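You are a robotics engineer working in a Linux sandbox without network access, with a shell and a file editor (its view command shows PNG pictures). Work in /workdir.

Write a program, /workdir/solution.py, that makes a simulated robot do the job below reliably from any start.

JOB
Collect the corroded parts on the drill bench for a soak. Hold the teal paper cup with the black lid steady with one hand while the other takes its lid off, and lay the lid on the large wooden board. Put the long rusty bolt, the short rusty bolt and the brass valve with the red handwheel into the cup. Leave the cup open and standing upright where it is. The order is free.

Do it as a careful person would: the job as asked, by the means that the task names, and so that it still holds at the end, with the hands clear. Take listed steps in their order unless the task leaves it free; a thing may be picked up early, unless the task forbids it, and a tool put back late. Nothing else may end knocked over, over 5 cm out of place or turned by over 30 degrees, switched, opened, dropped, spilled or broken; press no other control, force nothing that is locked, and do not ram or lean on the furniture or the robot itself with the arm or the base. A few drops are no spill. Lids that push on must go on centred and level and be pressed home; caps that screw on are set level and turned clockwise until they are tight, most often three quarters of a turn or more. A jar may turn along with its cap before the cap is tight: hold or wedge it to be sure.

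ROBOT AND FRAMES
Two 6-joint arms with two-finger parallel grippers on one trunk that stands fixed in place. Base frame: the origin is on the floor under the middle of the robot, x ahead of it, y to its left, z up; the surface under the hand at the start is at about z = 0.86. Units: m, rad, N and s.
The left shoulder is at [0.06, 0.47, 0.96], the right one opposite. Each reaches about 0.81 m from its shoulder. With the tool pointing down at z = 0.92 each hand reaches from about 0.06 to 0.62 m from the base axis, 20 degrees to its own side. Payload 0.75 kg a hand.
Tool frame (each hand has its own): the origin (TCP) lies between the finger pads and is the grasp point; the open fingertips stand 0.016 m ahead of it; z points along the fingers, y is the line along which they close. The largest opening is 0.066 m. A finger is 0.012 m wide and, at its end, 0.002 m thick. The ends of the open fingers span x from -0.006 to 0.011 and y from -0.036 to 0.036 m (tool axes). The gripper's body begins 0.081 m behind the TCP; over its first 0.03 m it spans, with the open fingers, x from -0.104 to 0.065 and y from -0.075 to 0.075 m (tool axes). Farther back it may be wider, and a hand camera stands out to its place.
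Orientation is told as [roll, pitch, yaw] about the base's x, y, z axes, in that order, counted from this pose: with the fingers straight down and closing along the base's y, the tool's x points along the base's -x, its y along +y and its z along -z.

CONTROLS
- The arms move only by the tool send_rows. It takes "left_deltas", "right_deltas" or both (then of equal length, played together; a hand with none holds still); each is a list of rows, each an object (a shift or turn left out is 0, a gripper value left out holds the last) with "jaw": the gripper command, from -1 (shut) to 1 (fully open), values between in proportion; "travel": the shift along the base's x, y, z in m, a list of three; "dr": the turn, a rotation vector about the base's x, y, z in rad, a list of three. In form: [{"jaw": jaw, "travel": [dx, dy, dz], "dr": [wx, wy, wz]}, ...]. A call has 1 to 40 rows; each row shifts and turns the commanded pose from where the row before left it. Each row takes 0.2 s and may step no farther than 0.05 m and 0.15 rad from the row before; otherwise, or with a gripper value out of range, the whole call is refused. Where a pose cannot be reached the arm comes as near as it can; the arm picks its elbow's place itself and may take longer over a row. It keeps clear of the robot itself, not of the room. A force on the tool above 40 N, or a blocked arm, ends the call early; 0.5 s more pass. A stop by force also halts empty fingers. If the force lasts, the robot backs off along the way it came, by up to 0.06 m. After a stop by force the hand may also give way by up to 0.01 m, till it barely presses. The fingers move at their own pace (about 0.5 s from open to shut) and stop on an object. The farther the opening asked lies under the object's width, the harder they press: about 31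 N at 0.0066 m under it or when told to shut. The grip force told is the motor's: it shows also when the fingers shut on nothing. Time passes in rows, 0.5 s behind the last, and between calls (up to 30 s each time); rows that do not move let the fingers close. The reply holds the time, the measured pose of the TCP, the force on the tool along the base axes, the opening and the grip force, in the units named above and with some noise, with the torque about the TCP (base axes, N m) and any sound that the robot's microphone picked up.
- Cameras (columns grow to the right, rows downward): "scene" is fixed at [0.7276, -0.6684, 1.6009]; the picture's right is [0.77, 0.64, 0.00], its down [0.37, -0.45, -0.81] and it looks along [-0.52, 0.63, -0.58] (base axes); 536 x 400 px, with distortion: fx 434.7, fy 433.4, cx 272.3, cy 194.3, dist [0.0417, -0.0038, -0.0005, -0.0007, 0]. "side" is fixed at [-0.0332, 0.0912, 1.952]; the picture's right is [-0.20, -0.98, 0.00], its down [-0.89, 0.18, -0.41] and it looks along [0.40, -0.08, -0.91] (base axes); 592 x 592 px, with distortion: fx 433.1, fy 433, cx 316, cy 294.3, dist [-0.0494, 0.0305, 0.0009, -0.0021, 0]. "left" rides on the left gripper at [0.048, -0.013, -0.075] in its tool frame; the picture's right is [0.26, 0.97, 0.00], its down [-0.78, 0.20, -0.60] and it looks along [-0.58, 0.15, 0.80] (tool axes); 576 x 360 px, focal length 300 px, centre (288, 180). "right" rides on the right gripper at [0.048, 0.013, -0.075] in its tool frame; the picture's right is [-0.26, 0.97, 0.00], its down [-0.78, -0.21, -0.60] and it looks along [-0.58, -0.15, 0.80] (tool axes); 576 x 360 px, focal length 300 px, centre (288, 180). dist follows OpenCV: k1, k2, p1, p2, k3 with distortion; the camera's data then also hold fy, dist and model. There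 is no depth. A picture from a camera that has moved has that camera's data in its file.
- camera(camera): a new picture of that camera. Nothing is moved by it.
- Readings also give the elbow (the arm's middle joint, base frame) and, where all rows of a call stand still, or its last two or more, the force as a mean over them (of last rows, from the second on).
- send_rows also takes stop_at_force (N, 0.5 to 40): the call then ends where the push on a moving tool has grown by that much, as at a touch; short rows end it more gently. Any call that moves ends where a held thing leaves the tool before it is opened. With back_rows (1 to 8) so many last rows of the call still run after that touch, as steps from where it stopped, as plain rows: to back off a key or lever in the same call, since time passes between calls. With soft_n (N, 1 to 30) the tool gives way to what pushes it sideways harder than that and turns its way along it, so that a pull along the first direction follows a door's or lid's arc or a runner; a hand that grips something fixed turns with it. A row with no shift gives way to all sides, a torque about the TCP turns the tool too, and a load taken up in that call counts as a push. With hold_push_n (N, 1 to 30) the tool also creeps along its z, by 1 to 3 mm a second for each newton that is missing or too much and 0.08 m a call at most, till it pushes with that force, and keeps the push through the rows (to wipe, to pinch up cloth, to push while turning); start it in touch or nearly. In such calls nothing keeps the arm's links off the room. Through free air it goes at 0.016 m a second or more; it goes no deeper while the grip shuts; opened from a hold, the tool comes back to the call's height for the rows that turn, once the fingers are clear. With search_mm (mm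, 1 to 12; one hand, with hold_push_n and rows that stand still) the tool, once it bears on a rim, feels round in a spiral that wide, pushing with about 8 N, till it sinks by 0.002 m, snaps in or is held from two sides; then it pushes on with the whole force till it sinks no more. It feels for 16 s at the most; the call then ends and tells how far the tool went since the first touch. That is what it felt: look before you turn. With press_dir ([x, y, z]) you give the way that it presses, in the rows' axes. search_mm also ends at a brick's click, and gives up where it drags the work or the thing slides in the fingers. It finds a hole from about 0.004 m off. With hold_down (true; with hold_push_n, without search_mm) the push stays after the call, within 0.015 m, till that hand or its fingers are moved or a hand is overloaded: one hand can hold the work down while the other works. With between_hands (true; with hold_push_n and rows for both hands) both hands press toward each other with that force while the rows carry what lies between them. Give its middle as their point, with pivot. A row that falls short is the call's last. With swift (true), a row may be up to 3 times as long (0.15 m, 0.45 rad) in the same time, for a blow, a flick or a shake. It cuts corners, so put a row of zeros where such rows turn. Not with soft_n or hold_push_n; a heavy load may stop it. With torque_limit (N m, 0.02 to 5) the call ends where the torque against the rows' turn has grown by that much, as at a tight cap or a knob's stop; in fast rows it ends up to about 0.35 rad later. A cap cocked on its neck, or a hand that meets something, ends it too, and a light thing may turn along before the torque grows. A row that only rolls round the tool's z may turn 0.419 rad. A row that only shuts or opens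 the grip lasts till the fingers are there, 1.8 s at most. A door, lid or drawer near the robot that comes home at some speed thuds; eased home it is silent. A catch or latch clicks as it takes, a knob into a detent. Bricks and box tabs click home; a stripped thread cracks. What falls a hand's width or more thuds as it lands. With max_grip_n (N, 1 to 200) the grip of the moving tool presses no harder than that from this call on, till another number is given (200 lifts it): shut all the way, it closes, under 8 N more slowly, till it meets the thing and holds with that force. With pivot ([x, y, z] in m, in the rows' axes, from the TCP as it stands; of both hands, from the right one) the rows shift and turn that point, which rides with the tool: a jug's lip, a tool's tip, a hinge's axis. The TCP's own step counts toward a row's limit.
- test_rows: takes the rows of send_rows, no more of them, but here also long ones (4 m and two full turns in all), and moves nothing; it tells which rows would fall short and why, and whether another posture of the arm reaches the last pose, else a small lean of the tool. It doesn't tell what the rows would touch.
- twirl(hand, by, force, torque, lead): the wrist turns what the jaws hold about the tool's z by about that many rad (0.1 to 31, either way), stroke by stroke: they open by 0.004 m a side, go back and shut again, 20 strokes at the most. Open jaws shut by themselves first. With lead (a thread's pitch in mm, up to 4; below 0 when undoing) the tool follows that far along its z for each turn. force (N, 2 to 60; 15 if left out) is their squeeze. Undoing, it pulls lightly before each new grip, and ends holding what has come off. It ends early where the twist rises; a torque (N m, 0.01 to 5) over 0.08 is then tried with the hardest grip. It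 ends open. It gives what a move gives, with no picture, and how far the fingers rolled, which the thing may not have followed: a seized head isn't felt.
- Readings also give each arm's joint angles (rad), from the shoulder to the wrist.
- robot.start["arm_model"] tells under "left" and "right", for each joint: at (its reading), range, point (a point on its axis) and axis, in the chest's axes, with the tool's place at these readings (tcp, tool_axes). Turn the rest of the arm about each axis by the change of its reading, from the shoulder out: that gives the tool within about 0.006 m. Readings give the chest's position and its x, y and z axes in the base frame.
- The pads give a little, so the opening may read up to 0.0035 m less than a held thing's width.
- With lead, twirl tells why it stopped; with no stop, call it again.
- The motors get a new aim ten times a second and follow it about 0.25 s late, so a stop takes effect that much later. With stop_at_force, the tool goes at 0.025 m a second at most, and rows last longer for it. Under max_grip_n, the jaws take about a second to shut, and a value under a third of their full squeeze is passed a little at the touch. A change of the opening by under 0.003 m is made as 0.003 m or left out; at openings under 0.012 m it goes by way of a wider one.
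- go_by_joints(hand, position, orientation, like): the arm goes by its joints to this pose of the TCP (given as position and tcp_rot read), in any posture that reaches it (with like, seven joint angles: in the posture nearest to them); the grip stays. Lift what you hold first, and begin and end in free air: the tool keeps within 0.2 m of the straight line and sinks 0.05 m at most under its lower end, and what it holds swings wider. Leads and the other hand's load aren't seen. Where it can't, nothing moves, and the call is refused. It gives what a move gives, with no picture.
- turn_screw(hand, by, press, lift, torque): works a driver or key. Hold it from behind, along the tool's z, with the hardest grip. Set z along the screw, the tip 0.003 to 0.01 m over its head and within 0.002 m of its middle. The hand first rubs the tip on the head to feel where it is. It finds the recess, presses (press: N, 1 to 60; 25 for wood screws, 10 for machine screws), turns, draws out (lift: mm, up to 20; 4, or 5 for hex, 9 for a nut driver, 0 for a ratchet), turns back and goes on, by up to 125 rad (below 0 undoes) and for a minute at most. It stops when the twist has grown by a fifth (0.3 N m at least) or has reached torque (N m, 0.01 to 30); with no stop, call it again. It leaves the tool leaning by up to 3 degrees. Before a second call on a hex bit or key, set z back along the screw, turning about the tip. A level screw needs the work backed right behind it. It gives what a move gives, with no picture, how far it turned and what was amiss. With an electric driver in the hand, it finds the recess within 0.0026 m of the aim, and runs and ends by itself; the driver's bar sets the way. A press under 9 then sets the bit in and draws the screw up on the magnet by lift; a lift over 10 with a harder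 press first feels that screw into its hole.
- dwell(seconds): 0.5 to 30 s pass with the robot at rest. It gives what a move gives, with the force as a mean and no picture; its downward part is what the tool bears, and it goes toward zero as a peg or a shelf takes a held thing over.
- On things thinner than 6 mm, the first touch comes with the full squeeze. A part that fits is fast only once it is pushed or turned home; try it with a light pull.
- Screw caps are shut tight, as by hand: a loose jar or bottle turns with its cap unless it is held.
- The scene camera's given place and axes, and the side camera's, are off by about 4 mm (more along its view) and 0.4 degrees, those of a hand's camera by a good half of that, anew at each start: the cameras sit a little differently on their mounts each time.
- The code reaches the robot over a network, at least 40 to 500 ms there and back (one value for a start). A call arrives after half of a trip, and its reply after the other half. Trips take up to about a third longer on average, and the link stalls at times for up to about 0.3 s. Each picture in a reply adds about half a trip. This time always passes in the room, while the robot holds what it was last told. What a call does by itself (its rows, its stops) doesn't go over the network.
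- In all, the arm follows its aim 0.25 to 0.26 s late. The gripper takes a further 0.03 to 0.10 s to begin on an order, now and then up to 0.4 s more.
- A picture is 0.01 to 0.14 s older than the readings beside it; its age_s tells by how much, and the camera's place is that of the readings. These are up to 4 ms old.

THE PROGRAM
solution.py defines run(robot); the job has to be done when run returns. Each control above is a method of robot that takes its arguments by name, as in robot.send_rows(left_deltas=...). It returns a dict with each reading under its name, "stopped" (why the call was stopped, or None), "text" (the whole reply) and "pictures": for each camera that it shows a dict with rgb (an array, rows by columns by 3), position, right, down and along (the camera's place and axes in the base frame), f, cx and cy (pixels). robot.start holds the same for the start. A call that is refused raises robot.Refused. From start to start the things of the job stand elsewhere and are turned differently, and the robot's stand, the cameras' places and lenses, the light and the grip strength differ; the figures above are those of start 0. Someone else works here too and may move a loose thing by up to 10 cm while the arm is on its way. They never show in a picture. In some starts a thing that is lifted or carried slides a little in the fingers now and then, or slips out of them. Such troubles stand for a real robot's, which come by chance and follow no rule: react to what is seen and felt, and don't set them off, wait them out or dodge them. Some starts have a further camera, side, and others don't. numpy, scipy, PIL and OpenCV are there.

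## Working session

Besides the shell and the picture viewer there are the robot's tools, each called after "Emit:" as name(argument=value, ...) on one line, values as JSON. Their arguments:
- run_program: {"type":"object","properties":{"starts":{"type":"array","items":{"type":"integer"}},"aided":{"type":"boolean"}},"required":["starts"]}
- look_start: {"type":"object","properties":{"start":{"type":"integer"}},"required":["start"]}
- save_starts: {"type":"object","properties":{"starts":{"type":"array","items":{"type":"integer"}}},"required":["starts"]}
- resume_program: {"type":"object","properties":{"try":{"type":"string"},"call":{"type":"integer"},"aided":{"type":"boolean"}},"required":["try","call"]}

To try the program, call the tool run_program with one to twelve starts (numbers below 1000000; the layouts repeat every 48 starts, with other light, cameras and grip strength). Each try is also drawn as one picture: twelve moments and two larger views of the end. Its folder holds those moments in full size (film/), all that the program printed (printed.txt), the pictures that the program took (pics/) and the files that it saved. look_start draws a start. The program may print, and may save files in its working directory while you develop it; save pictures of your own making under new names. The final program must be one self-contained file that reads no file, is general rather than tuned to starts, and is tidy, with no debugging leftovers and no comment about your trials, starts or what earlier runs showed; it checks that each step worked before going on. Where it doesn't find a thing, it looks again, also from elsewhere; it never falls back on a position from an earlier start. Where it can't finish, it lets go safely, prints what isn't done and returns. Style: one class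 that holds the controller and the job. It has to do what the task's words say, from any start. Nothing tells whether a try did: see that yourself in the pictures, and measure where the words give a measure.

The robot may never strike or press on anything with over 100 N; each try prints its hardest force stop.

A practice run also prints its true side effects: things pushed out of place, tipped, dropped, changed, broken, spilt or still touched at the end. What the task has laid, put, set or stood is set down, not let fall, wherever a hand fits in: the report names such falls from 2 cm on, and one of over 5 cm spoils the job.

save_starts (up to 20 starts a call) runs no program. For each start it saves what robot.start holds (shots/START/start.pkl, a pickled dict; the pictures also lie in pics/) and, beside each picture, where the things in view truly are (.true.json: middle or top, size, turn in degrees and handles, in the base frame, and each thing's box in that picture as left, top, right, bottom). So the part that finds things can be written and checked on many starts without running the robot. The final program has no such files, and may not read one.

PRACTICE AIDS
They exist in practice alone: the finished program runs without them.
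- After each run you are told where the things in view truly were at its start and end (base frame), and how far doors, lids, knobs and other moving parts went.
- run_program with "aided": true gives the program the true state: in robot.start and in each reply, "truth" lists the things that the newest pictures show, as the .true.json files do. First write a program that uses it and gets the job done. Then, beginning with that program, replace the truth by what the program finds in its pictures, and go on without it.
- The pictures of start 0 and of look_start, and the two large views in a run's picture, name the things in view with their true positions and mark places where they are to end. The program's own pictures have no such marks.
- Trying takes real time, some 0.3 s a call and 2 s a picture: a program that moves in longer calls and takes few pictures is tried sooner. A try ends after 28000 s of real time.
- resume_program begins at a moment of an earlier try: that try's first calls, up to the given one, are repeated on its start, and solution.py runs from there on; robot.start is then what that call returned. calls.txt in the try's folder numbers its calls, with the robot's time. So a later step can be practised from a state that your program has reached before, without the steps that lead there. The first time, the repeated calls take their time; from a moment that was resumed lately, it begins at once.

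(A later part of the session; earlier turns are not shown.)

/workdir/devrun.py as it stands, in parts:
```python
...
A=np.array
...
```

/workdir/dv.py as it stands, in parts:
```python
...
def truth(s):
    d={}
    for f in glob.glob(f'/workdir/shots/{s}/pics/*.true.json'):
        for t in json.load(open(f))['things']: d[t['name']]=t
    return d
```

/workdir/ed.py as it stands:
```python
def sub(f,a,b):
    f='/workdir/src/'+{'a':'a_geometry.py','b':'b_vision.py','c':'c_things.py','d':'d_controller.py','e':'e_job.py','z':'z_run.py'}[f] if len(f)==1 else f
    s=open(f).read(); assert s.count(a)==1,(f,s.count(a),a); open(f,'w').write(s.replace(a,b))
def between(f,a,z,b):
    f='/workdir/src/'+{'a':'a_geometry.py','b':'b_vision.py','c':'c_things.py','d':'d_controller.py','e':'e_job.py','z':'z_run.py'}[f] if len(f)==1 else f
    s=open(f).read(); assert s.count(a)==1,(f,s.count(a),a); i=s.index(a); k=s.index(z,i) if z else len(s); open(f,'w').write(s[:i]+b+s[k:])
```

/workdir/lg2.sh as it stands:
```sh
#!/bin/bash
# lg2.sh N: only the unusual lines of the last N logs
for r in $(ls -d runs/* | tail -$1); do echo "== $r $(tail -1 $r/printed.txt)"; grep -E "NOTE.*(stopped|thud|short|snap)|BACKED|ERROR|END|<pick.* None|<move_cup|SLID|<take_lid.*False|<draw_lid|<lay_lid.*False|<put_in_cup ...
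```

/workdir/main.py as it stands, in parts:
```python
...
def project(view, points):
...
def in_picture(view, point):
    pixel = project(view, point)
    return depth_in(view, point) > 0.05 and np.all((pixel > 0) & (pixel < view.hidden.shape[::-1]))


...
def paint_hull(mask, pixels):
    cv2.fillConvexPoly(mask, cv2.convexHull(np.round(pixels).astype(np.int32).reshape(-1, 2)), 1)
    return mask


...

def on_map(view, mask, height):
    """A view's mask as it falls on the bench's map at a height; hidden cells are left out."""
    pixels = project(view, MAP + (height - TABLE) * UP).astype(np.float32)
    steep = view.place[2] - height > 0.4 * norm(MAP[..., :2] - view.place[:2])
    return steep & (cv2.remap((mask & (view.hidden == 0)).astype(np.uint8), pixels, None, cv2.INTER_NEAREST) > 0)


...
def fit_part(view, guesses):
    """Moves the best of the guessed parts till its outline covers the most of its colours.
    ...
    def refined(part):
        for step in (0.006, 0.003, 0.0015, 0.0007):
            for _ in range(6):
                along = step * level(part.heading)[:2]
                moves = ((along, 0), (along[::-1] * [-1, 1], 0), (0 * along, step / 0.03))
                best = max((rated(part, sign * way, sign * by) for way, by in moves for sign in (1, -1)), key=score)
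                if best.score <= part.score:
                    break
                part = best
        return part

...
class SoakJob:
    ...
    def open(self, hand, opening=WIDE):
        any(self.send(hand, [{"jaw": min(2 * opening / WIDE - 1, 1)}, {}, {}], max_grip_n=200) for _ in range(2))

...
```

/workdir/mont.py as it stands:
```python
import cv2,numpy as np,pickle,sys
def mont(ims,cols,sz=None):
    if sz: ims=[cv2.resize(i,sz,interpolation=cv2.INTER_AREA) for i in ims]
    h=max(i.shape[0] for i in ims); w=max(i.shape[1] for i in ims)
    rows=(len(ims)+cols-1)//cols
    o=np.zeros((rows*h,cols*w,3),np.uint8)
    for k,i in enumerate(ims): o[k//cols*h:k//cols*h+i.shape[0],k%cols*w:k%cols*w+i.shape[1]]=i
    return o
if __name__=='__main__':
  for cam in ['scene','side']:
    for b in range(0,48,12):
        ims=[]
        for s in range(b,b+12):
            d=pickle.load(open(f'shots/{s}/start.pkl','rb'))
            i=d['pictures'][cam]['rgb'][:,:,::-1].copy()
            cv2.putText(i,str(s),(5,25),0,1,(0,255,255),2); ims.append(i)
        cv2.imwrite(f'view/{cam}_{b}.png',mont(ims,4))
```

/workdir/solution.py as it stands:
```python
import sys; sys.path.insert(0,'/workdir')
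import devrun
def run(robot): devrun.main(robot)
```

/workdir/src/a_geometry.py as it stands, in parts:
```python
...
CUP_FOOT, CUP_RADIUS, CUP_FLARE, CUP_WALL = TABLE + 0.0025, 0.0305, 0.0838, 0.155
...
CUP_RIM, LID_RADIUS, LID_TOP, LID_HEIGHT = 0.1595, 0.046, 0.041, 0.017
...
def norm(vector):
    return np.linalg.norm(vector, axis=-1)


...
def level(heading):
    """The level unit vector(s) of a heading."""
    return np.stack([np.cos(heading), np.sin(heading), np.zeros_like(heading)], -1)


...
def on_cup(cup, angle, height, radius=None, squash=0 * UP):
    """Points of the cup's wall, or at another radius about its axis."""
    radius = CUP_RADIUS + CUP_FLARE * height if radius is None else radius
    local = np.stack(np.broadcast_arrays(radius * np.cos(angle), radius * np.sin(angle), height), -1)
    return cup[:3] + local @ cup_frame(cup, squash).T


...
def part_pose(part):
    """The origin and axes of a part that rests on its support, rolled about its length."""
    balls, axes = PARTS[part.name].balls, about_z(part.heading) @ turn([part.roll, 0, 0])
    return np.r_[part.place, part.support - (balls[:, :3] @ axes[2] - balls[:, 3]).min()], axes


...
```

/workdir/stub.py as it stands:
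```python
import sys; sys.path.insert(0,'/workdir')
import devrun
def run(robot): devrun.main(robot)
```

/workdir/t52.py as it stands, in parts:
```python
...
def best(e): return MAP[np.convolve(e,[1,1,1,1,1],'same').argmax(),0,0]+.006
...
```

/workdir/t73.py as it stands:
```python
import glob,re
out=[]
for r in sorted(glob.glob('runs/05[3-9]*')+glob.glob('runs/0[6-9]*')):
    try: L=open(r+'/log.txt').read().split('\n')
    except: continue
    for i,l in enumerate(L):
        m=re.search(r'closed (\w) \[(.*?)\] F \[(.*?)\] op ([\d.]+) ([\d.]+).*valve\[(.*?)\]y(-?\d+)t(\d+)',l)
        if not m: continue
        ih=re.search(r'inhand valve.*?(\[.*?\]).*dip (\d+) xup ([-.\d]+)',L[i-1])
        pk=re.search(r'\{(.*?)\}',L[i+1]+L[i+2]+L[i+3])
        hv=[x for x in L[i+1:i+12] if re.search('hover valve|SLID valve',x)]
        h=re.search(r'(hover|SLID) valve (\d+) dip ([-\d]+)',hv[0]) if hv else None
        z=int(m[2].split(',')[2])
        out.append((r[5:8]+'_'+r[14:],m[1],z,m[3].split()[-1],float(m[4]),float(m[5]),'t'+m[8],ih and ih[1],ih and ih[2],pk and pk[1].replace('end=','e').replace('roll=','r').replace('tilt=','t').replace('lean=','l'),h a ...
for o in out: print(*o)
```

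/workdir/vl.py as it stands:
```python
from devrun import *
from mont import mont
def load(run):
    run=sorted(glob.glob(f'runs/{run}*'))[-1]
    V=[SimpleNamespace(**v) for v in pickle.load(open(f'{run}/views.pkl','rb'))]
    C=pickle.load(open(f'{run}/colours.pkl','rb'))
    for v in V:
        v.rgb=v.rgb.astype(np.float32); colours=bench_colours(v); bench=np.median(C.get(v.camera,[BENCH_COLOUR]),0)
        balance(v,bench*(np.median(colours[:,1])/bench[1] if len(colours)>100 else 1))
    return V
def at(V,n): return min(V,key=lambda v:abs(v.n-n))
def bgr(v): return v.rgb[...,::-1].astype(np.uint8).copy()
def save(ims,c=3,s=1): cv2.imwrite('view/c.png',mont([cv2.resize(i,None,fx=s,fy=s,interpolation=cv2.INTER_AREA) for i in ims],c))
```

Emit:
run_program(starts=[145,148,150,152,155], aided=true)

```text
start 145: the program ran to its end; ended at 421 s after 256 calls; force stops 0; side effects: none; picture: runs/071_start145/film.png
truly, at the start (base frame, m): paper coffee cup middle [0.295, 0.209, 0.941], turned 81.0 degrees; long rusty bolt middle [0.34, 0.093, 0.868], turned -160.0 degrees; short rusty bolt middle [0.398, -0.1, 0.868], turned 41.0 degrees; tarnished brass valve middle [0.276, -0.214, 0.888], turned 158.0 degrees; cup lid middle [0.295, 0.209, 1.032], turned 81.0 degrees; pine block middle [0.5, -0.326, 0.875], turned 0.0 degrees
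truly, at the end (base frame, m): paper coffee cup middle [0.299, 0.21, 0.941], turned 80.0 degrees; long rusty bolt middle [0.309, 0.196, 0.92], turned 54.0 degrees; tarnished brass valve middle [0.3, 0.213, 0.91], turned -113.0 degrees
truly, parts that move: drill press chuck turns from 0 (shut) to 360 (open) degrees: 0 at the start, 0 to 0 on the way, 0 at the end; drill press table slides from 0 (shut) to 80 (open) mm: 60 at the start, 60 to 60 on the way, 60 at the end; spring clamp handle turns from -28 (shut) to 14 (open) degrees: -0.2 at the start, -0.2 to -0.2 on the way, -0.2 at the end; drill vise screw turns from 0 (shut) to 2520 (open) degrees: -0 at the start, -0 to -0 on the way, -0 at the end; drill vise jaw slides from 0 (shut) to 28 (open) mm: -0 at the start, -0 to -0 on the way, -0 at the end; drill press feed lever turns from 0 (shut) to 160 (open) degrees: -0 at the start, -0 to -0 on the way, -0 at the end
The job is done.

start 148: the program ran to its end; ended at 562 s after 327 calls; force stops 0; side effects: none; picture: runs/071_start148/film.png
truly, at the start (base frame, m): paper coffee cup middle [0.474, 0.148, 0.941], turned -112.0 degrees; long rusty bolt middle [0.367, -0.056, 0.868], turned -7.0 degrees; short rusty bolt middle [0.332, -0.148, 0.868], turned 113.0 degrees; tarnished brass valve middle [0.34, -0.31, 0.888], turned 99.0 degrees; drill vise screw middle [0.453, 0.455, 1.07], turned to -0.0 degrees (shut 0.0, open 2520.0); drill vise jaw middle [0.53, 0.455, 1.069], slid to -0.0 (shut 0.0, open 0.028); drill press switch middle [0.52, 0.455, 1.331], turned to -0.0 degrees (shut 0.0, open 50.0); drill press chuck middle [0.585, 0.455, 1.212], turned to 0.0 degrees (shut 0.0, open 360.0); drill press table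 middle [0.59, 0.455, 1.041], slid to 0.06 (shut 0.0, open 0.08); drill press quill middle [0.585, 0.455, 1.303], slid to -0.0 (shut 0.0, open 0.07); pine block middle [0.499, -0.4, 0.875], turned 0.0 degrees; drill press feed lever middle [0.62, 0.369, 1.33], turned to -0.0 degrees (shut 0.0, open 160.0); cup lid middle [0.474, 0.148, 1.032], turned -112.0 degrees; table crank middle [0.72, 0.383, 1.068], turned to -0.0 degrees (shut -2160.0, open 720.0)
truly, at the end (base frame, m): paper coffee cup middle [0.476, 0.146, 0.941], turned -113.0 degrees; long rusty bolt middle [0.484, 0.132, 0.92], turned 150.0 degrees; short rusty bolt middle [0.46, 0.141, 0.905], turned 154.0 degrees; tarnished brass valve middle [0.477, 0.149, 0.91], turned 80.0 degrees; drill vise screw middle [0.453, 0.455, 1.07], turned to -0.0 degrees (shut 0.0, open 2520.0); drill press switch middle [0.52, 0.455, 1.331], turned to -0.0 degrees (shut 0.0, open 50.0); drill vise jaw middle [0.53, 0.455, 1.069], slid to -0.0 (shut 0.0, open 0.028); drill press chuck middle [0.585, 0.455, 1.212], turned to 0.0 degrees (shut 0.0, open 360.0); drill press quill middle [0.585, 0.455, 1.303], slid to -0.0 (shut 0.0, open 0.07); drill press table middle [0.59, 0.455, 1.041], slid to 0.06 (shut 0.0, open 0.08); pine block middle [0.499, -0.4, 0.875], turned 0.0 degrees; drill press feed lever middle [0.62, 0.369, 1.33], turned to -0.0 degrees (shut 0.0, open 160.0)
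truly, parts that move: drill vise screw turns from 0 (shut) to 2520 (open) degrees: -0 at the start, -0 to -0 on the way, -0 at the end; drill vise jaw slides from 0 (shut) to 28 (open) mm: -0 at the start, -0 to -0 on the way, -0 at the end; drill press switch turns from 0 (shut) to 50 (open) degrees: -0 at the start, -0 to -0 on the way, -0 at the end; drill press chuck turns from 0 (shut) to 360 (open) degrees: 0 at the start, 0 to 0 on the way, 0 at the end; drill press table slides from 0 (shut) to 80 (open) mm: 60 at the start, 60 to 60 on the way, 60 at the end; drill press quill slides from 0 (shut) to 70 (open) mm: -0 at the start, -0 to -0 on the way, -0 at the end; drill press feed lever turns from 0 (shut) to 160 (open) degrees: -0 at the start, -0 to -0 on the way, -0 at the end; table crank turns from -2160 (shut) to 720 (open) degrees: -0 at the start, -0 to -0 on the way, -0 at the end
The job is done.

start 150: the program ran to its end; ended at 522 s after 302 calls; force stops 0; side effects: none; picture: runs/071_start150/film.png
truly, at the start (base frame, m): paper coffee cup middle [0.383, 0.197, 0.941], turned 81.0 degrees; long rusty bolt middle [0.412, 0.029, 0.868], turned -146.0 degrees; short rusty bolt middle [0.445, -0.244, 0.868], turned 69.0 degrees; tarnished brass valve middle [0.554, -0.187, 0.888], turned 105.0 degrees; drill vise screw middle [0.453, 0.555, 1.07], turned to -0.0 degrees (shut 0.0, open 2520.0); drill vise jaw middle [0.53, 0.555, 1.069], slid to -0.0 (shut 0.0, open 0.028); drill press switch middle [0.52, 0.555, 1.331], turned to -0.0 degrees (shut 0.0, open 50.0); drill press chuck middle [0.585, 0.555, 1.212], turned to 0.0 degrees (shut 0.0, open 360.0); cup lid middle [0.383, 0.197, 1.032], turned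 81.0 degrees; drill press table middle [0.59, 0.555, 1.041], slid to 0.06 (shut 0.0, open 0.08); drill press quill middle [0.585, 0.555, 1.303], slid to -0.0 (shut 0.0, open 0.07); drill press feed lever middle [0.62, 0.469, 1.33], turned to -0.0 degrees (shut 0.0, open 160.0); pine block middle [0.55, -0.331, 0.875], turned 0.0 degrees; table crank middle [0.72, 0.483, 1.068], turned to -0.0 degrees (shut -2160.0, open 720.0)
truly, at the end (base frame, m): paper coffee cup middle [0.386, 0.193, 0.941], turned 80.0 degrees; long rusty bolt middle [0.402, 0.19, 0.92], turned 74.0 degrees; short rusty bolt middle [0.371, 0.183, 0.905], turned 73.0 degrees; tarnished brass valve middle [0.385, 0.197, 0.91], turned -87.0 degrees; drill vise screw middle [0.453, 0.555, 1.07], turned to -0.0 degrees (shut 0.0, open 2520.0); drill press switch middle [0.52, 0.555, 1.331], turned to -0.0 degrees (shut 0.0, open 50.0); drill vise jaw middle [0.53, 0.555, 1.069], slid to -0.0 (shut 0.0, open 0.028); drill press chuck middle [0.585, 0.555, 1.212], turned to 0.0 degrees (shut 0.0, open 360.0); drill press quill middle [0.585, 0.555, 1.303], slid to -0.0 (shut 0.0, open 0.07); drill press table middle [0.59, 0.555, 1.041], slid to 0.06 (shut 0.0, open 0.08); drill press feed lever middle [0.62, 0.469, 1.33], turned to -0.0 degrees (shut 0.0, open 160.0)
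truly, parts that move: drill vise screw turns from 0 (shut) to 2520 (open) degrees: -0 at the start, -0 to -0 on the way, -0 at the end; drill vise jaw slides from 0 (shut) to 28 (open) mm: -0 at the start, -0 to -0 on the way, -0 at the end; drill press switch turns from 0 (shut) to 50 (open) degrees: -0 at the start, -0 to -0 on the way, -0 at the end; drill press chuck turns from 0 (shut) to 360 (open) degrees: 0 at the start, 0 to 0 on the way, 0 at the end; drill press table slides from 0 (shut) to 80 (open) mm: 60 at the start, 60 to 60 on the way, 60 at the end; drill press quill slides from 0 (shut) to 70 (open) mm: -0 at the start, -0 to -0 on the way, -0 at the end; drill press feed lever turns from 0 (shut) to 160 (open) degrees: -0 at the start, -0 to -0 on the way, -0 at the end; table crank turns from -2160 (shut) to 720 (open) degrees: -0 at the start, -0 to -0 on the way, -0 at the end
The job is done.

start 152: the program ran to its end; ended at 425 s after 305 calls; force stops 0; side effects: none; picture: runs/071_start152/film.png
truly, at the start (base frame, m): paper coffee cup middle [0.331, 0.149, 0.941], turned 69.0 degrees; long rusty bolt middle [0.268, -0.116, 0.868], turned 60.0 degrees; short rusty bolt middle [0.417, -0.142, 0.868], turned 11.0 degrees; tarnished brass valve middle [0.322, -0.348, 0.888], turned 16.0 degrees; drill vise screw middle [0.403, 0.505, 1.07], turned to -0.0 degrees (shut 0.0, open 2520.0); drill vise jaw middle [0.48, 0.505, 1.069], slid to -0.0 (shut 0.0, open 0.028); drill press chuck middle [0.535, 0.505, 1.212], turned to 0.0 degrees (shut 0.0, open 360.0); drill press table middle [0.54, 0.505, 1.041], slid to 0.06 (shut 0.0, open 0.08); drill press quill middle [0.535, 0.505, 1.303], slid to -0.0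 (shut 0.0, open 0.07); drill press feed lever middle [0.57, 0.419, 1.33], turned to -0.0 degrees (shut 0.0, open 160.0); cup lid middle [0.331, 0.149, 1.032], turned 69.0 degrees; table crank middle [0.67, 0.433, 1.068], turned to -0.0 degrees (shut -2160.0, open 720.0)
truly, at the end (base frame, m): paper coffee cup middle [0.336, 0.149, 0.941], turned 71.0 degrees; long rusty bolt middle [0.342, 0.135, 0.92], turned 65.0 degrees; short rusty bolt middle [0.319, 0.154, 0.905], turned 56.0 degrees; tarnished brass valve middle [0.338, 0.152, 0.91], turned -122.0 degrees; drill vise screw middle [0.403, 0.505, 1.07], turned to -0.0 degrees (shut 0.0, open 2520.0); drill vise jaw middle [0.48, 0.505, 1.069], slid to -0.0 (shut 0.0, open 0.028); drill press chuck middle [0.535, 0.505, 1.212], turned to 0.0 degrees (shut 0.0, open 360.0); drill press quill middle [0.535, 0.505, 1.303], slid to -0.0 (shut 0.0, open 0.07); drill press table middle [0.54, 0.505, 1.041], slid to 0.06 (shut 0.0, open 0.08); drill press feed lever middle [0.57, 0.419, 1.33], turned to -0.0 degrees (shut 0.0, open 160.0); pine block middle [0.5, -0.468, 0.875], turned 0.0 degrees
truly, parts that move: drill vise screw turns from 0 (shut) to 2520 (open) degrees: -0 at the start, -0 to -0 on the way, -0 at the end; drill vise jaw slides from 0 (shut) to 28 (open) mm: -0 at the start, -0 to -0 on the way, -0 at the end; drill press chuck turns from 0 (shut) to 360 (open) degrees: 0 at the start, 0 to 0 on the way, 0 at the end; drill press table slides from 0 (shut) to 80 (open) mm: 60 at the start, 60 to 60 on the way, 60 at the end; drill press quill slides from 0 (shut) to 70 (open) mm: -0 at the start, -0 to -0 on the way, -0 at the end; drill press feed lever turns from 0 (shut) to 160 (open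) degrees: -0 at the start, -0 to -0 on the way, -0 at the end; table crank turns from -2160 (shut) to 720 (open) degrees: -0 at the start, -0 to -0 on the way, -0 at the end; drill press switch turns from 0 (shut) to 50 (open) degrees: -0 at the start, -0 to -0 on the way, -0 at the end
The job is done.

start 155: the program ran to its end; ended at 355 s after 259 calls; force stops 0; side effects: none; picture: runs/071_start155/film.png
truly, at the start (base frame, m): paper coffee cup middle [0.394, 0.173, 0.941], turned 61.0 degrees; long rusty bolt middle [0.376, -0.022, 0.868], turned 105.0 degrees; short rusty bolt middle [0.441, -0.123, 0.868], turned -12.0 degrees; tarnished brass valve middle [0.548, -0.14, 0.888], turned 132.0 degrees; cup lid middle [0.394, 0.173, 1.032], turned 61.0 degrees
truly, at the end (base frame, m): paper coffee cup middle [0.397, 0.173, 0.941], turned 60.0 degrees; long rusty bolt middle [0.417, 0.17, 0.92], turned -127.0 degrees; short rusty bolt middle [0.379, 0.173, 0.905], turned 50.0 degrees; tarnished brass valve middle [0.398, 0.176, 0.91], turned 73.0 degrees; drill vise screw middle [0.503, 0.605, 1.07], turned to -0.0 degrees (shut 0.0, open 2520.0); drill press switch middle [0.57, 0.605, 1.331], turned to -0.0 degrees (shut 0.0, open 50.0); drill vise jaw middle [0.58, 0.605, 1.069], slid to -0.0 (shut 0.0, open 0.028); drill press chuck middle [0.635, 0.605, 1.212], turned to 0.0 degrees (shut 0.0, open 360.0)
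truly, parts that move: drill vise screw turns from 0 (shut) to 2520 (open) degrees: -0 at the start, -0 to -0 on the way, -0 at the end; drill vise jaw slides from 0 (shut) to 28 (open) mm: -0 at the start, -0 to -0 on the way, -0 at the end; drill press switch turns from 0 (shut) to 50 (open) degrees: -0 at the start, -0 to -0 on the way, -0 at the end; drill press chuck turns from 0 (shut) to 360 (open) degrees: 0 at the start, 0 to 0 on the way, 0 at the end; drill press table slides from 0 (shut) to 80 (open) mm: 60 at the start, 60 to 60 on the way, 60 at the end; spring clamp handle turns from -28 (shut) to 14 (open) degrees: -0.2 at the start, -0.2 to -0.2 on the way, -0.2 at the end; drill press feed lever turns from 0 (shut) to 160 (open) degrees: -0 at the start, -0 to -0 on the way, -0 at the end; drill press quill slides from 0 (shut) to 70 (open) mm: -0 at the start, -0 to -0 on the way, -0 at the end
The job is done.
```

```bash
cd /workdir && ./lg2.sh 5; python t73.py | tail -7; grep -h REACH runs/071*/log.txt | cut -c1-220
```

```text
== runs/071_start145 The job is done.
247 408 BACKED z 17 lead 39
255 421 END [] cpu27 cup[299,210,941]y80t0 lid[513,136,898]y54t0 valve[300,213,910]y-113t85 long bolt[309,196,920]y54t90 short bolt[283,209,905]y59t90
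== runs/071_start148 The job is done.
 95 161 <move_cup(..) True lid[460,120,1032]y-111t0
213 377 NOTE send_rows ['heard: thud']
252 446 BACKED z 23 lead 35
311 540 <move_cup([array([0.4738, 0.1443])]) True lid[597,-102,898]y-173t0
317 548 BACKED z 24 lead 31
324 561 END [] cpu28 cup[476,146,941]y-113t0 lid[597,-102,898]y-173t0 valve[477,149,910]y80t85 long bolt[484,132,920]y150t90 short bolt[460,141,905]y154t90
== runs/071_start150 The job is done.
 88 147 <move_cup(..) True lid[361,160,1032]y80t1
160 266 <pick(right,valve) None valve[548,-252,888]y104t0
231 397 NOTE send_rows ['heard: thud']
263 460 NOTE send_rows ['heard: thud']
290 503 <move_cup([array([0.3824, 0.1954])]) True lid[600,-10,898]y19t0
293 508 BACKED z 20 lead 38
301 521 END [] cpu31 cup[386,193,941]y80t0 lid[600,-10,898]y19t0 valve[385,197,910]y-87t85 long bolt[402,190,920]y74t90 short bolt[371,183,905]y73t90
== runs/071_start152 The job is done.
146 203 <pick(right,valve) None valve[323,-417,888]y21t0
168 231 SLID valve 10 dip 21.0 q [60. 70. 32.] F 9.0
192 266 <pick(right,long bolt) None long bolt[268,-116,868]y60t3
203 279 <pick(right,long bolt) None long bolt[268,-116,868]y60t3
226 311 NOTE send_rows ['heard: thud']
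252 354 NOTE send_rows stopped in row 9 (right hand): the held thing left []
252 354 <pick(right,short bolt) None short bolt[483,-177,868]y37t120
296 413 BACKED z 22 lead 36
305 425 END [] cpu35 cup[336,149,941]y71t0 lid[553,-53,898]y33t0 valve[338,152,910]y-122t85 long bolt[342,135,920]y65t90 short bolt[319,154,905]y56t90
== runs/071_start155 The job is done.
163 223 BACKED z 21 lead 39
208 284 NOTE send_rows ['heard: thud']
243 332 NOTE send_rows ['heard: thud']
258 355 END [] cpu28 cup[397,173,941]y60t0 lid[635,23,898]y35t0 valve[398,176,910]y73t85 long bolt[417,170,920]y-127t90 short bolt[379,173,905]y50t90
066_155 r 884 -0. 0.0308 27.0 t0 [-29,4,3] 73 None None
066_155 r 883 0. 0.0276 26.5 t83 None None e0.00 r0.00 t0.25 l-0.17 S12 d19
071_145 r 882 0. 0.0315 21.1 t0 [-34,3,2] 76 e0.00 r0.00 t0.25 l0.00 h5 d14
071_148 r 883 1. 0.0312 33.0 t0 [-24,5,1] 76 e0.00 r0.00 t0.25 l0.00 h1 d16
071_150 r 883 -0. 0.0315 24.0 t0 [-23,3,0] 76 e0.00 r0.00 t0.25 l0.00 h4 d14
071_152 r 882 0. 0.0315 21.8 t0 [-18,-1,-1] 75 e0.00 r0.00 t0.25 l0.00 S10 d21
071_155 r 882 0. 0.0308 26.9 t0 [-26,5,1] 73 e3.14 r0.00 t0.25 l-0.17 h5 d14
146   252  REACH  row 1 (row 1: the arm can't take that pose from this posture; short by 0.0 m and 0.052 rad) q [-46.  22. 123. -23. -32.  14.] aim [-46.  22. 123. -24. -31.  15.] rows 3
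 33    52   REACH  row 6 (row 6: the arm can't take that pose from this posture; short by 0.002 m and 0.052 rad) q [ 67.  32.  52.  67.   2. 111.] aim [ 74.  29.  51. 102. -26. 111.] rows 12
```

```bash
cd /workdir && awk '$1>=183 && $1<=262' runs/071_start152/log.txt | cut -c1-170; echo; awk '$1>=243 && $1<=262' runs/071_start148/log.txt | cut -c1-150; echo; awk '$1>=150 && $1<=178' runs/071_start155/log.txt | cut -c1-150; grep -E "inhand lid|<lay_lid|lid_on" runs/071*/log.txt | cut -c1-150
```

```text
185   254    notice right w0.076
185   254   <look_at([339,152,942],0.24) view from 180 
185   254   shows right 1 0 [-12,-28,163] cold 0.04
185   254  <lies_in_cup(valve) True from 180 cup[336,149,941]y70t0 valve[338,152,928]y-112t85
185   254  INCUP 185 -103 v[-3,1,928]y-112t85
185   254 <collect(valve) True from 139 cup[336,149,941]y70t0 valve[338,152,928]y-112t85
191   265   notice right w0.076 l:[15,19]3d f0.52m0.03b0.01c0.20 s:[4,4]1d f0.60m0.01b0.08c0.20
192   266  <pick(right,long bolt) None from 185 cup[336,149,941]y70t0 long bolt[268,-116,868]y60t3
193   268  <free_from_part() True from 192 cup[336,149,941]y70t0 long bolt[268,-116,868]y60t3
197   272   notice right w0.076 l:[13,14]1d f0.45m0.01b0.01c0.20 s:[4,5]1d f0.98m0.02b0.13c0.81
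202   277   notice right w0.076 l:[5,1]1d f0.54m0.02b0.01c0.20 s:[3,4]0d f0.70m0.00b0.14c0.20
203   279  <pick(right,long bolt) None from 193 cup[337,149,941]y70t0 long bolt[268,-116,868]y60t3
204   280  <free_from_part() True from 203 cup[337,149,941]y70t0 long bolt[268,-116,868]y60t3
208   284   notice right w0.076 l:[6,2]1d f0.49m0.01b0.01c0.20 s:[3,5]1d f0.70m0.00b0.09c0.20
210   287   notice right w0.076 l:[3,0]1d f0.66m0.04b0.02c0.20 s:[1,5]4d f0.37m0.01b0.05c0.20
213   292   inhand long bolt send_rows [6,2,11] op 0.0111 21.9 dip 76 xup 0.24 t 3
214   293   closed r [273,-110,878] F [4. 5. 0.] op 0.0111 21.9 cup[337,149,941]y70t0 long bolt[267,-116,868]y61t3
216   297  <pick(right,long bolt) {end=3.14 roll=3.14 tilt=0.25 lean=0.00} from 204 cup[337,149,941]y70t0 long bolt[302,-107,955]y61t3
217   298   OFFBENCH [280,29,1058]
218   301   OFFBENCH [280,47,1070]
224   306   hover long bolt 8 dip 9.0 q [65. 73. 35.] F 9.0
226   311   NOTE send_rows  ['heard: thud']
227   313  <put_in_cup({end=3.14 roll=3.14 tilt=0.25 lean=0.00}) True from 216 cup[336,149,941]y71t0 long bolt[343,135,920]y-87t92
228   314  <free_from_part() True from 227 cup[336,149,941]y71t0 long bolt[343,135,920]y-87t92
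234   324    notice right w0.076
234   324   <look_at([339,152,942],0.24) view from 228 
234   324   shows right 1 1 [-11,-30,165] cold 0.03
234   324  <lies_in_cup(long bolt) True from 228 cup[336,149,941]y71t0 long bolt[343,135,920]y-87t92
234   324  INCUP 234 -103 v[-3,1,916]y-122t85 l[12,10,920]y-87t92
234   324 <collect(long bolt) True from 185 cup[336,149,941]y71t0 long bolt[343,135,920]y-87t92
241   338   notice right w0.076 s:[4,2]1d f0.89m0.05b0.06c0.33
246   343   notice right w0.076 s:[5,3]1d f0.89m0.06b0.06c0.77
249   349   inhand short bolt send_rows [-10,2,9] op 0.0108 22.7 dip 90 xup -0.01 t 3
250   349   closed r [426,-137,877] F [ 2.  1. -1.] op 0.0108 21.8 cup[336,149,941]y71t0 short bolt[417,-142,868]y12t3
252   354   NOTE send_rows stopped in row 9 (right hand): the held thing left []
252   354  <pick(right,short bolt) None from 234 cup[336,149,941]y71t0 short bolt[483,-177,868]y37t120
253   355  <free_from_part() True from 252 cup[336,149,941]y71t0 short bolt[483,-177,868]y37t120
254   355   notice scene w0.076
255   355   notice side w0.080
258   358    notice right w0.080 s:[6,3]1d f0.90m0.09b0.04c0.97
258   358   <look_at([509,-161]) view from 255 
258   358  <survey(['short bolt'],[418,-137]) True from 253 

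243   433  <put_in_cup({end=3.14 roll=0.00 tilt=0.25 lean=0.00}) True from 233 cup[461,117,941]y-112t0 short bolt[445,112,905]y94t90
244   435  <free_from_part() True from 243 cup[461,117,941]y-112t0 short bolt[445,112,905]y93t90
248   441    notice right w0.076
248   441   <look_at([458,117,942],0.24) view from 244 
248   441   shows right 1 1 [-36,-87,141] cold 0.03
252   446    BACKED z 23 lead 35
252   446    sight left True False [458,116,941] [0. 0.] cup[461,117,941]y-112t0
254   452   <release_cup() None from 248 cup[461,117,941]y-112t0 short bolt[445,112,905]y158t90
260   463   <rest(right) True from 254 

154   209   hover valve 5 dip 14.0 q [49. 45. 21.] F 15.0
159   218  <put_in_cup({end=3.14 roll=0.00 tilt=0.25 lean=-0.17}) True from 145 cup[397,173,941]y60t0 valve[399,175,942]y86t85
160   220  <free_from_part() True from 159 cup[397,173,941]y60t0 valve[399,176,941]y92t85
160   220   <look_at([394,171,943],0.24) None from 160 
163   223    BACKED z 21 lead 39
163   223    sight left True False [395,171,941] [0.  0.1] cup[397,173,941]y60t0
165   227   <release_cup() None from 160 cup[397,173,941]y60t0 valve[398,176,911]y73t85
170   233   <rest(right) True from 165 
176   239    notice left w0.076 l:[-3,-5]-1d f0.91m0.08b0.08c0.96 s:[-5,-3]2d f0.96m0.03b0.10c0.87
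runs/071_start145/log.txt: 98   152   inhand lid send_rows [-11,6,47] op 0.0165 10.2 dip 12 xup 0.02 t 23
runs/071_start145/log.txt:117   185  <lay_lid(0.89) True from 100 cup[297,205,941]y80t0 lid[513,136,898]y54t0
runs/071_start145/log.txt:120   188 <lid_on_board() True from 117 cup[297,205,941]y80t0 lid[513,136,898]y54t0
runs/071_start148/log.txt:122   209   inhand lid send_rows [-5,-2,45] op 0.0156 9.4 dip 12 xup -0.0 t 15
runs/071_start148/log.txt:138   240  <lay_lid(0.89) True from 124 cup[460,120,941]y-112t0 lid[597,-102,898]y-173t0
runs/071_start148/log.txt:141   244 <lid_on_board() True from 138 cup[460,120,941]y-112t0 lid[597,-102,898]y-173t0
runs/071_start150/log.txt:117   195   inhand lid send_rows [5,0,43] op 0.0155 9.1 dip 13 xup 0.02 t 12
runs/071_start150/log.txt:135   229  <lay_lid(0.89) True from 119 cup[361,159,941]y80t0 lid[600,-10,898]y19t0
runs/071_start150/log.txt:138   232 <lid_on_board() True from 135 cup[361,159,941]y80t0 lid[600,-10,898]y19t0
runs/071_start152/log.txt:107   148   inhand lid send_rows [3,-9,45] op 0.0162 8.4 dip 12 xup 0.01 t 23
runs/071_start152/log.txt:123   174  <lay_lid(0.89) True from 109 cup[334,149,941]y70t0 lid[553,-53,898]y33t0
runs/071_start152/log.txt:126   177 <lid_on_board() True from 123 cup[334,149,941]y70t0 lid[553,-53,898]y33t0
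runs/071_start155/log.txt: 99   128   inhand lid send_rows [0,3,49] op 0.0156 8.6 dip 13 xup -0.0 t 17
runs/071_start155/log.txt:115   155  <lay_lid(0.89) True from 101 cup[396,172,941]y61t0 lid[635,23,898]y35t0
runs/071_start155/log.txt:118   158 <lid_on_board() True from 115 cup[396,172,941]y61t0 lid[635,23,898]y35t0
```

```bash
cd /workdir && cat > t74.py <<'E'
from vl import *
V=load('071_start152'); ims=[]
for n in (191,197,202,208):
    v=at(V,n); im=bgr(v); m=im.copy(); m[v.rust]=(0,0,255); m[v.hidden>0]//=3
    ims+=[im,m]
save(ims,4,.62)
E
python t74.py
```

```text
(no output)
```

View /workdir/view/c.png

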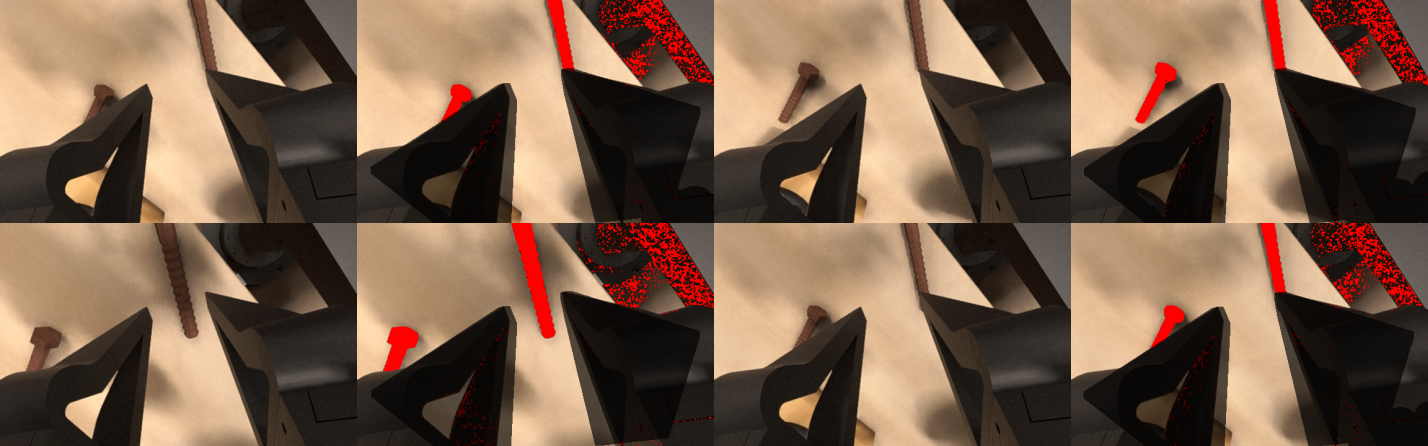

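```bash
cd /workdir && python - <<'E'
from ed import *
sub('c','''                if best.score <= part.score:
''','''                if best.score <= part.score + GAIN[0] * step:
''')
sub('c','def on_map(','GAIN = [0]\ndef on_map(')
E
cat > t75.py <<'E'
from vl import *
import glob,sys
from multiprocessing import Pool
def job(run):
    V=load(run); s=pickle.load(open(f'runs/{run}/prep.pkl','rb')); out=[]
    off=None
    for v in V:
        if not(v.hand and hasattr(v,'noticed')): continue
        cup,ch,old=v.noticed; v.edge=s['edge']; v.cup=cup
        paint_hull(v.hidden, project(v, on_cup(cup, np.arange(12)[:, None] * np.pi / 6, np.array([0, ch]), np.array([CUP_RADIUS, LID_RADIUS]) + 0.008)))
        for n,p in old.items():
            if p.near and in_picture(v,part_pose(p)[0]) and n in v.truth:
                t=A(v.truth[n]['centre'][:2]); 
                if norm(t-p.place)>.04: continue
                r=[]
                for g in (0,600,1200):
                    GAIN[0]=g; f=fit_part(v,[p]); r.append((f.place-p.place)@level(p.heading)[:2] if f.found>.3 else np.nan); r.append((f.place-p.place)@level(p.heading+np.pi/2)[:2] if f.found>.3 else np.nan)
                out.append((run,v.n,n,f.found,*r))
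    return out
if __name__=='__main__':
    runs=[os.path.basename(r) for r in sorted(glob.glob('runs/071*')+glob.glob('runs/066*')) if os.path.exists(r+'/views.pkl')] if (os:=__import__('os')) else 0
    R=sum(Pool(4).map(job,runs),[])
    X=A([r[4:] for r in R])*1000
    print(len(R),'median |d|',np.nanmedian(np.abs(X),0))
    for r,x in zip(R,X):
        if np.abs(x[:2]-x[4:]).max()>2.5: print(*r[:3],round(r[3],2),x.round(1))
E
nproc; timeout 550 python t75.py
```

```text
2
228 median |d| [1.5    0.7    1.5    0.7    1.4981 0.7   ]
066_start144 212 short bolt 0.91 [3.  0.  0.7 0.  0.  0. ]
066_start148 194 short bolt 0.34 [ 8.3  0.   2.2 -0.   0.   0. ]
066_start148 194 long bolt 0.78 [4.5 0.  4.5 0.  0.7 0. ]
066_start149 61 long bolt 0.94 [ 5.2 -0.   2.2  0.  -0.  -0.7]
066_start149 143 long bolt 0.91 [ 5.3 -0.   6.  -0.   0.   0. ]
066_start149 145 long bolt 0.98 [-7.5  0.8 -6.7  0.8 -3.   0.8]
066_start151 180 long bolt 0.74 [3.7 0.  3.7 0.  0.  0. ]
066_start152 205 long bolt 0.46 [-14.3   0.7   0.7   0.7   0.7   0.7]
066_start152 211 long bolt 0.47 [16.5 -0.   1.5  0.  -0.7 -0. ]
066_start152 217 long bolt 0.48 [-13.5   0.   -1.5  -0.   -1.5  -0. ]
066_start152 223 long bolt 0.46 [12.  0.  0.  0.  0.  0.]
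066_start152 229 long bolt 0.46 [15.8 -0.   1.5  0.   1.5  0. ]
066_start153 189 long bolt 0.92 [-10.5   0.  -10.5  -0.   -6.7  -0. ]
066_start154 233 short bolt 0.8 [-6.5 -2.6 -2.6 -2.4 -1.2 -3.1]
071_start145 178 long bolt 0.63 [ 4.5 -0.1  2.3  0.   0.   0. ]
071_start148 197 short bolt 0.34 [-12.  -0.   0.   0.   0.   0.]
071_start152 191 long bolt 0.45 [-19.5  -0.1   0.7   1.5   0.    1.5]
071_start152 197 long bolt 0.47 [3.7 0.8 3.7 0.8 0.  0.7]
071_start152 202 long bolt 0.55 [15.7 -1.5 15.8 -1.5 12.7 -1.5]
071_start152 208 long bolt 0.49 [-7.5  0.8 -0.7  0.8 -0.   0.8]
```

```bash
cd /workdir && python - <<'E'
from ed import *
sub('c','''                if best.score <= part.score + GAIN[0] * step:
''','''                if best.score < part.score + 700 * step:    # a bolt with both ends hidden is to stay put
''')
sub('c','GAIN = [0]\n','')
E
cp stub.py solution.py; python -c "import devrun"; awk 'length>120' main.py
```

```text
(no output)
```

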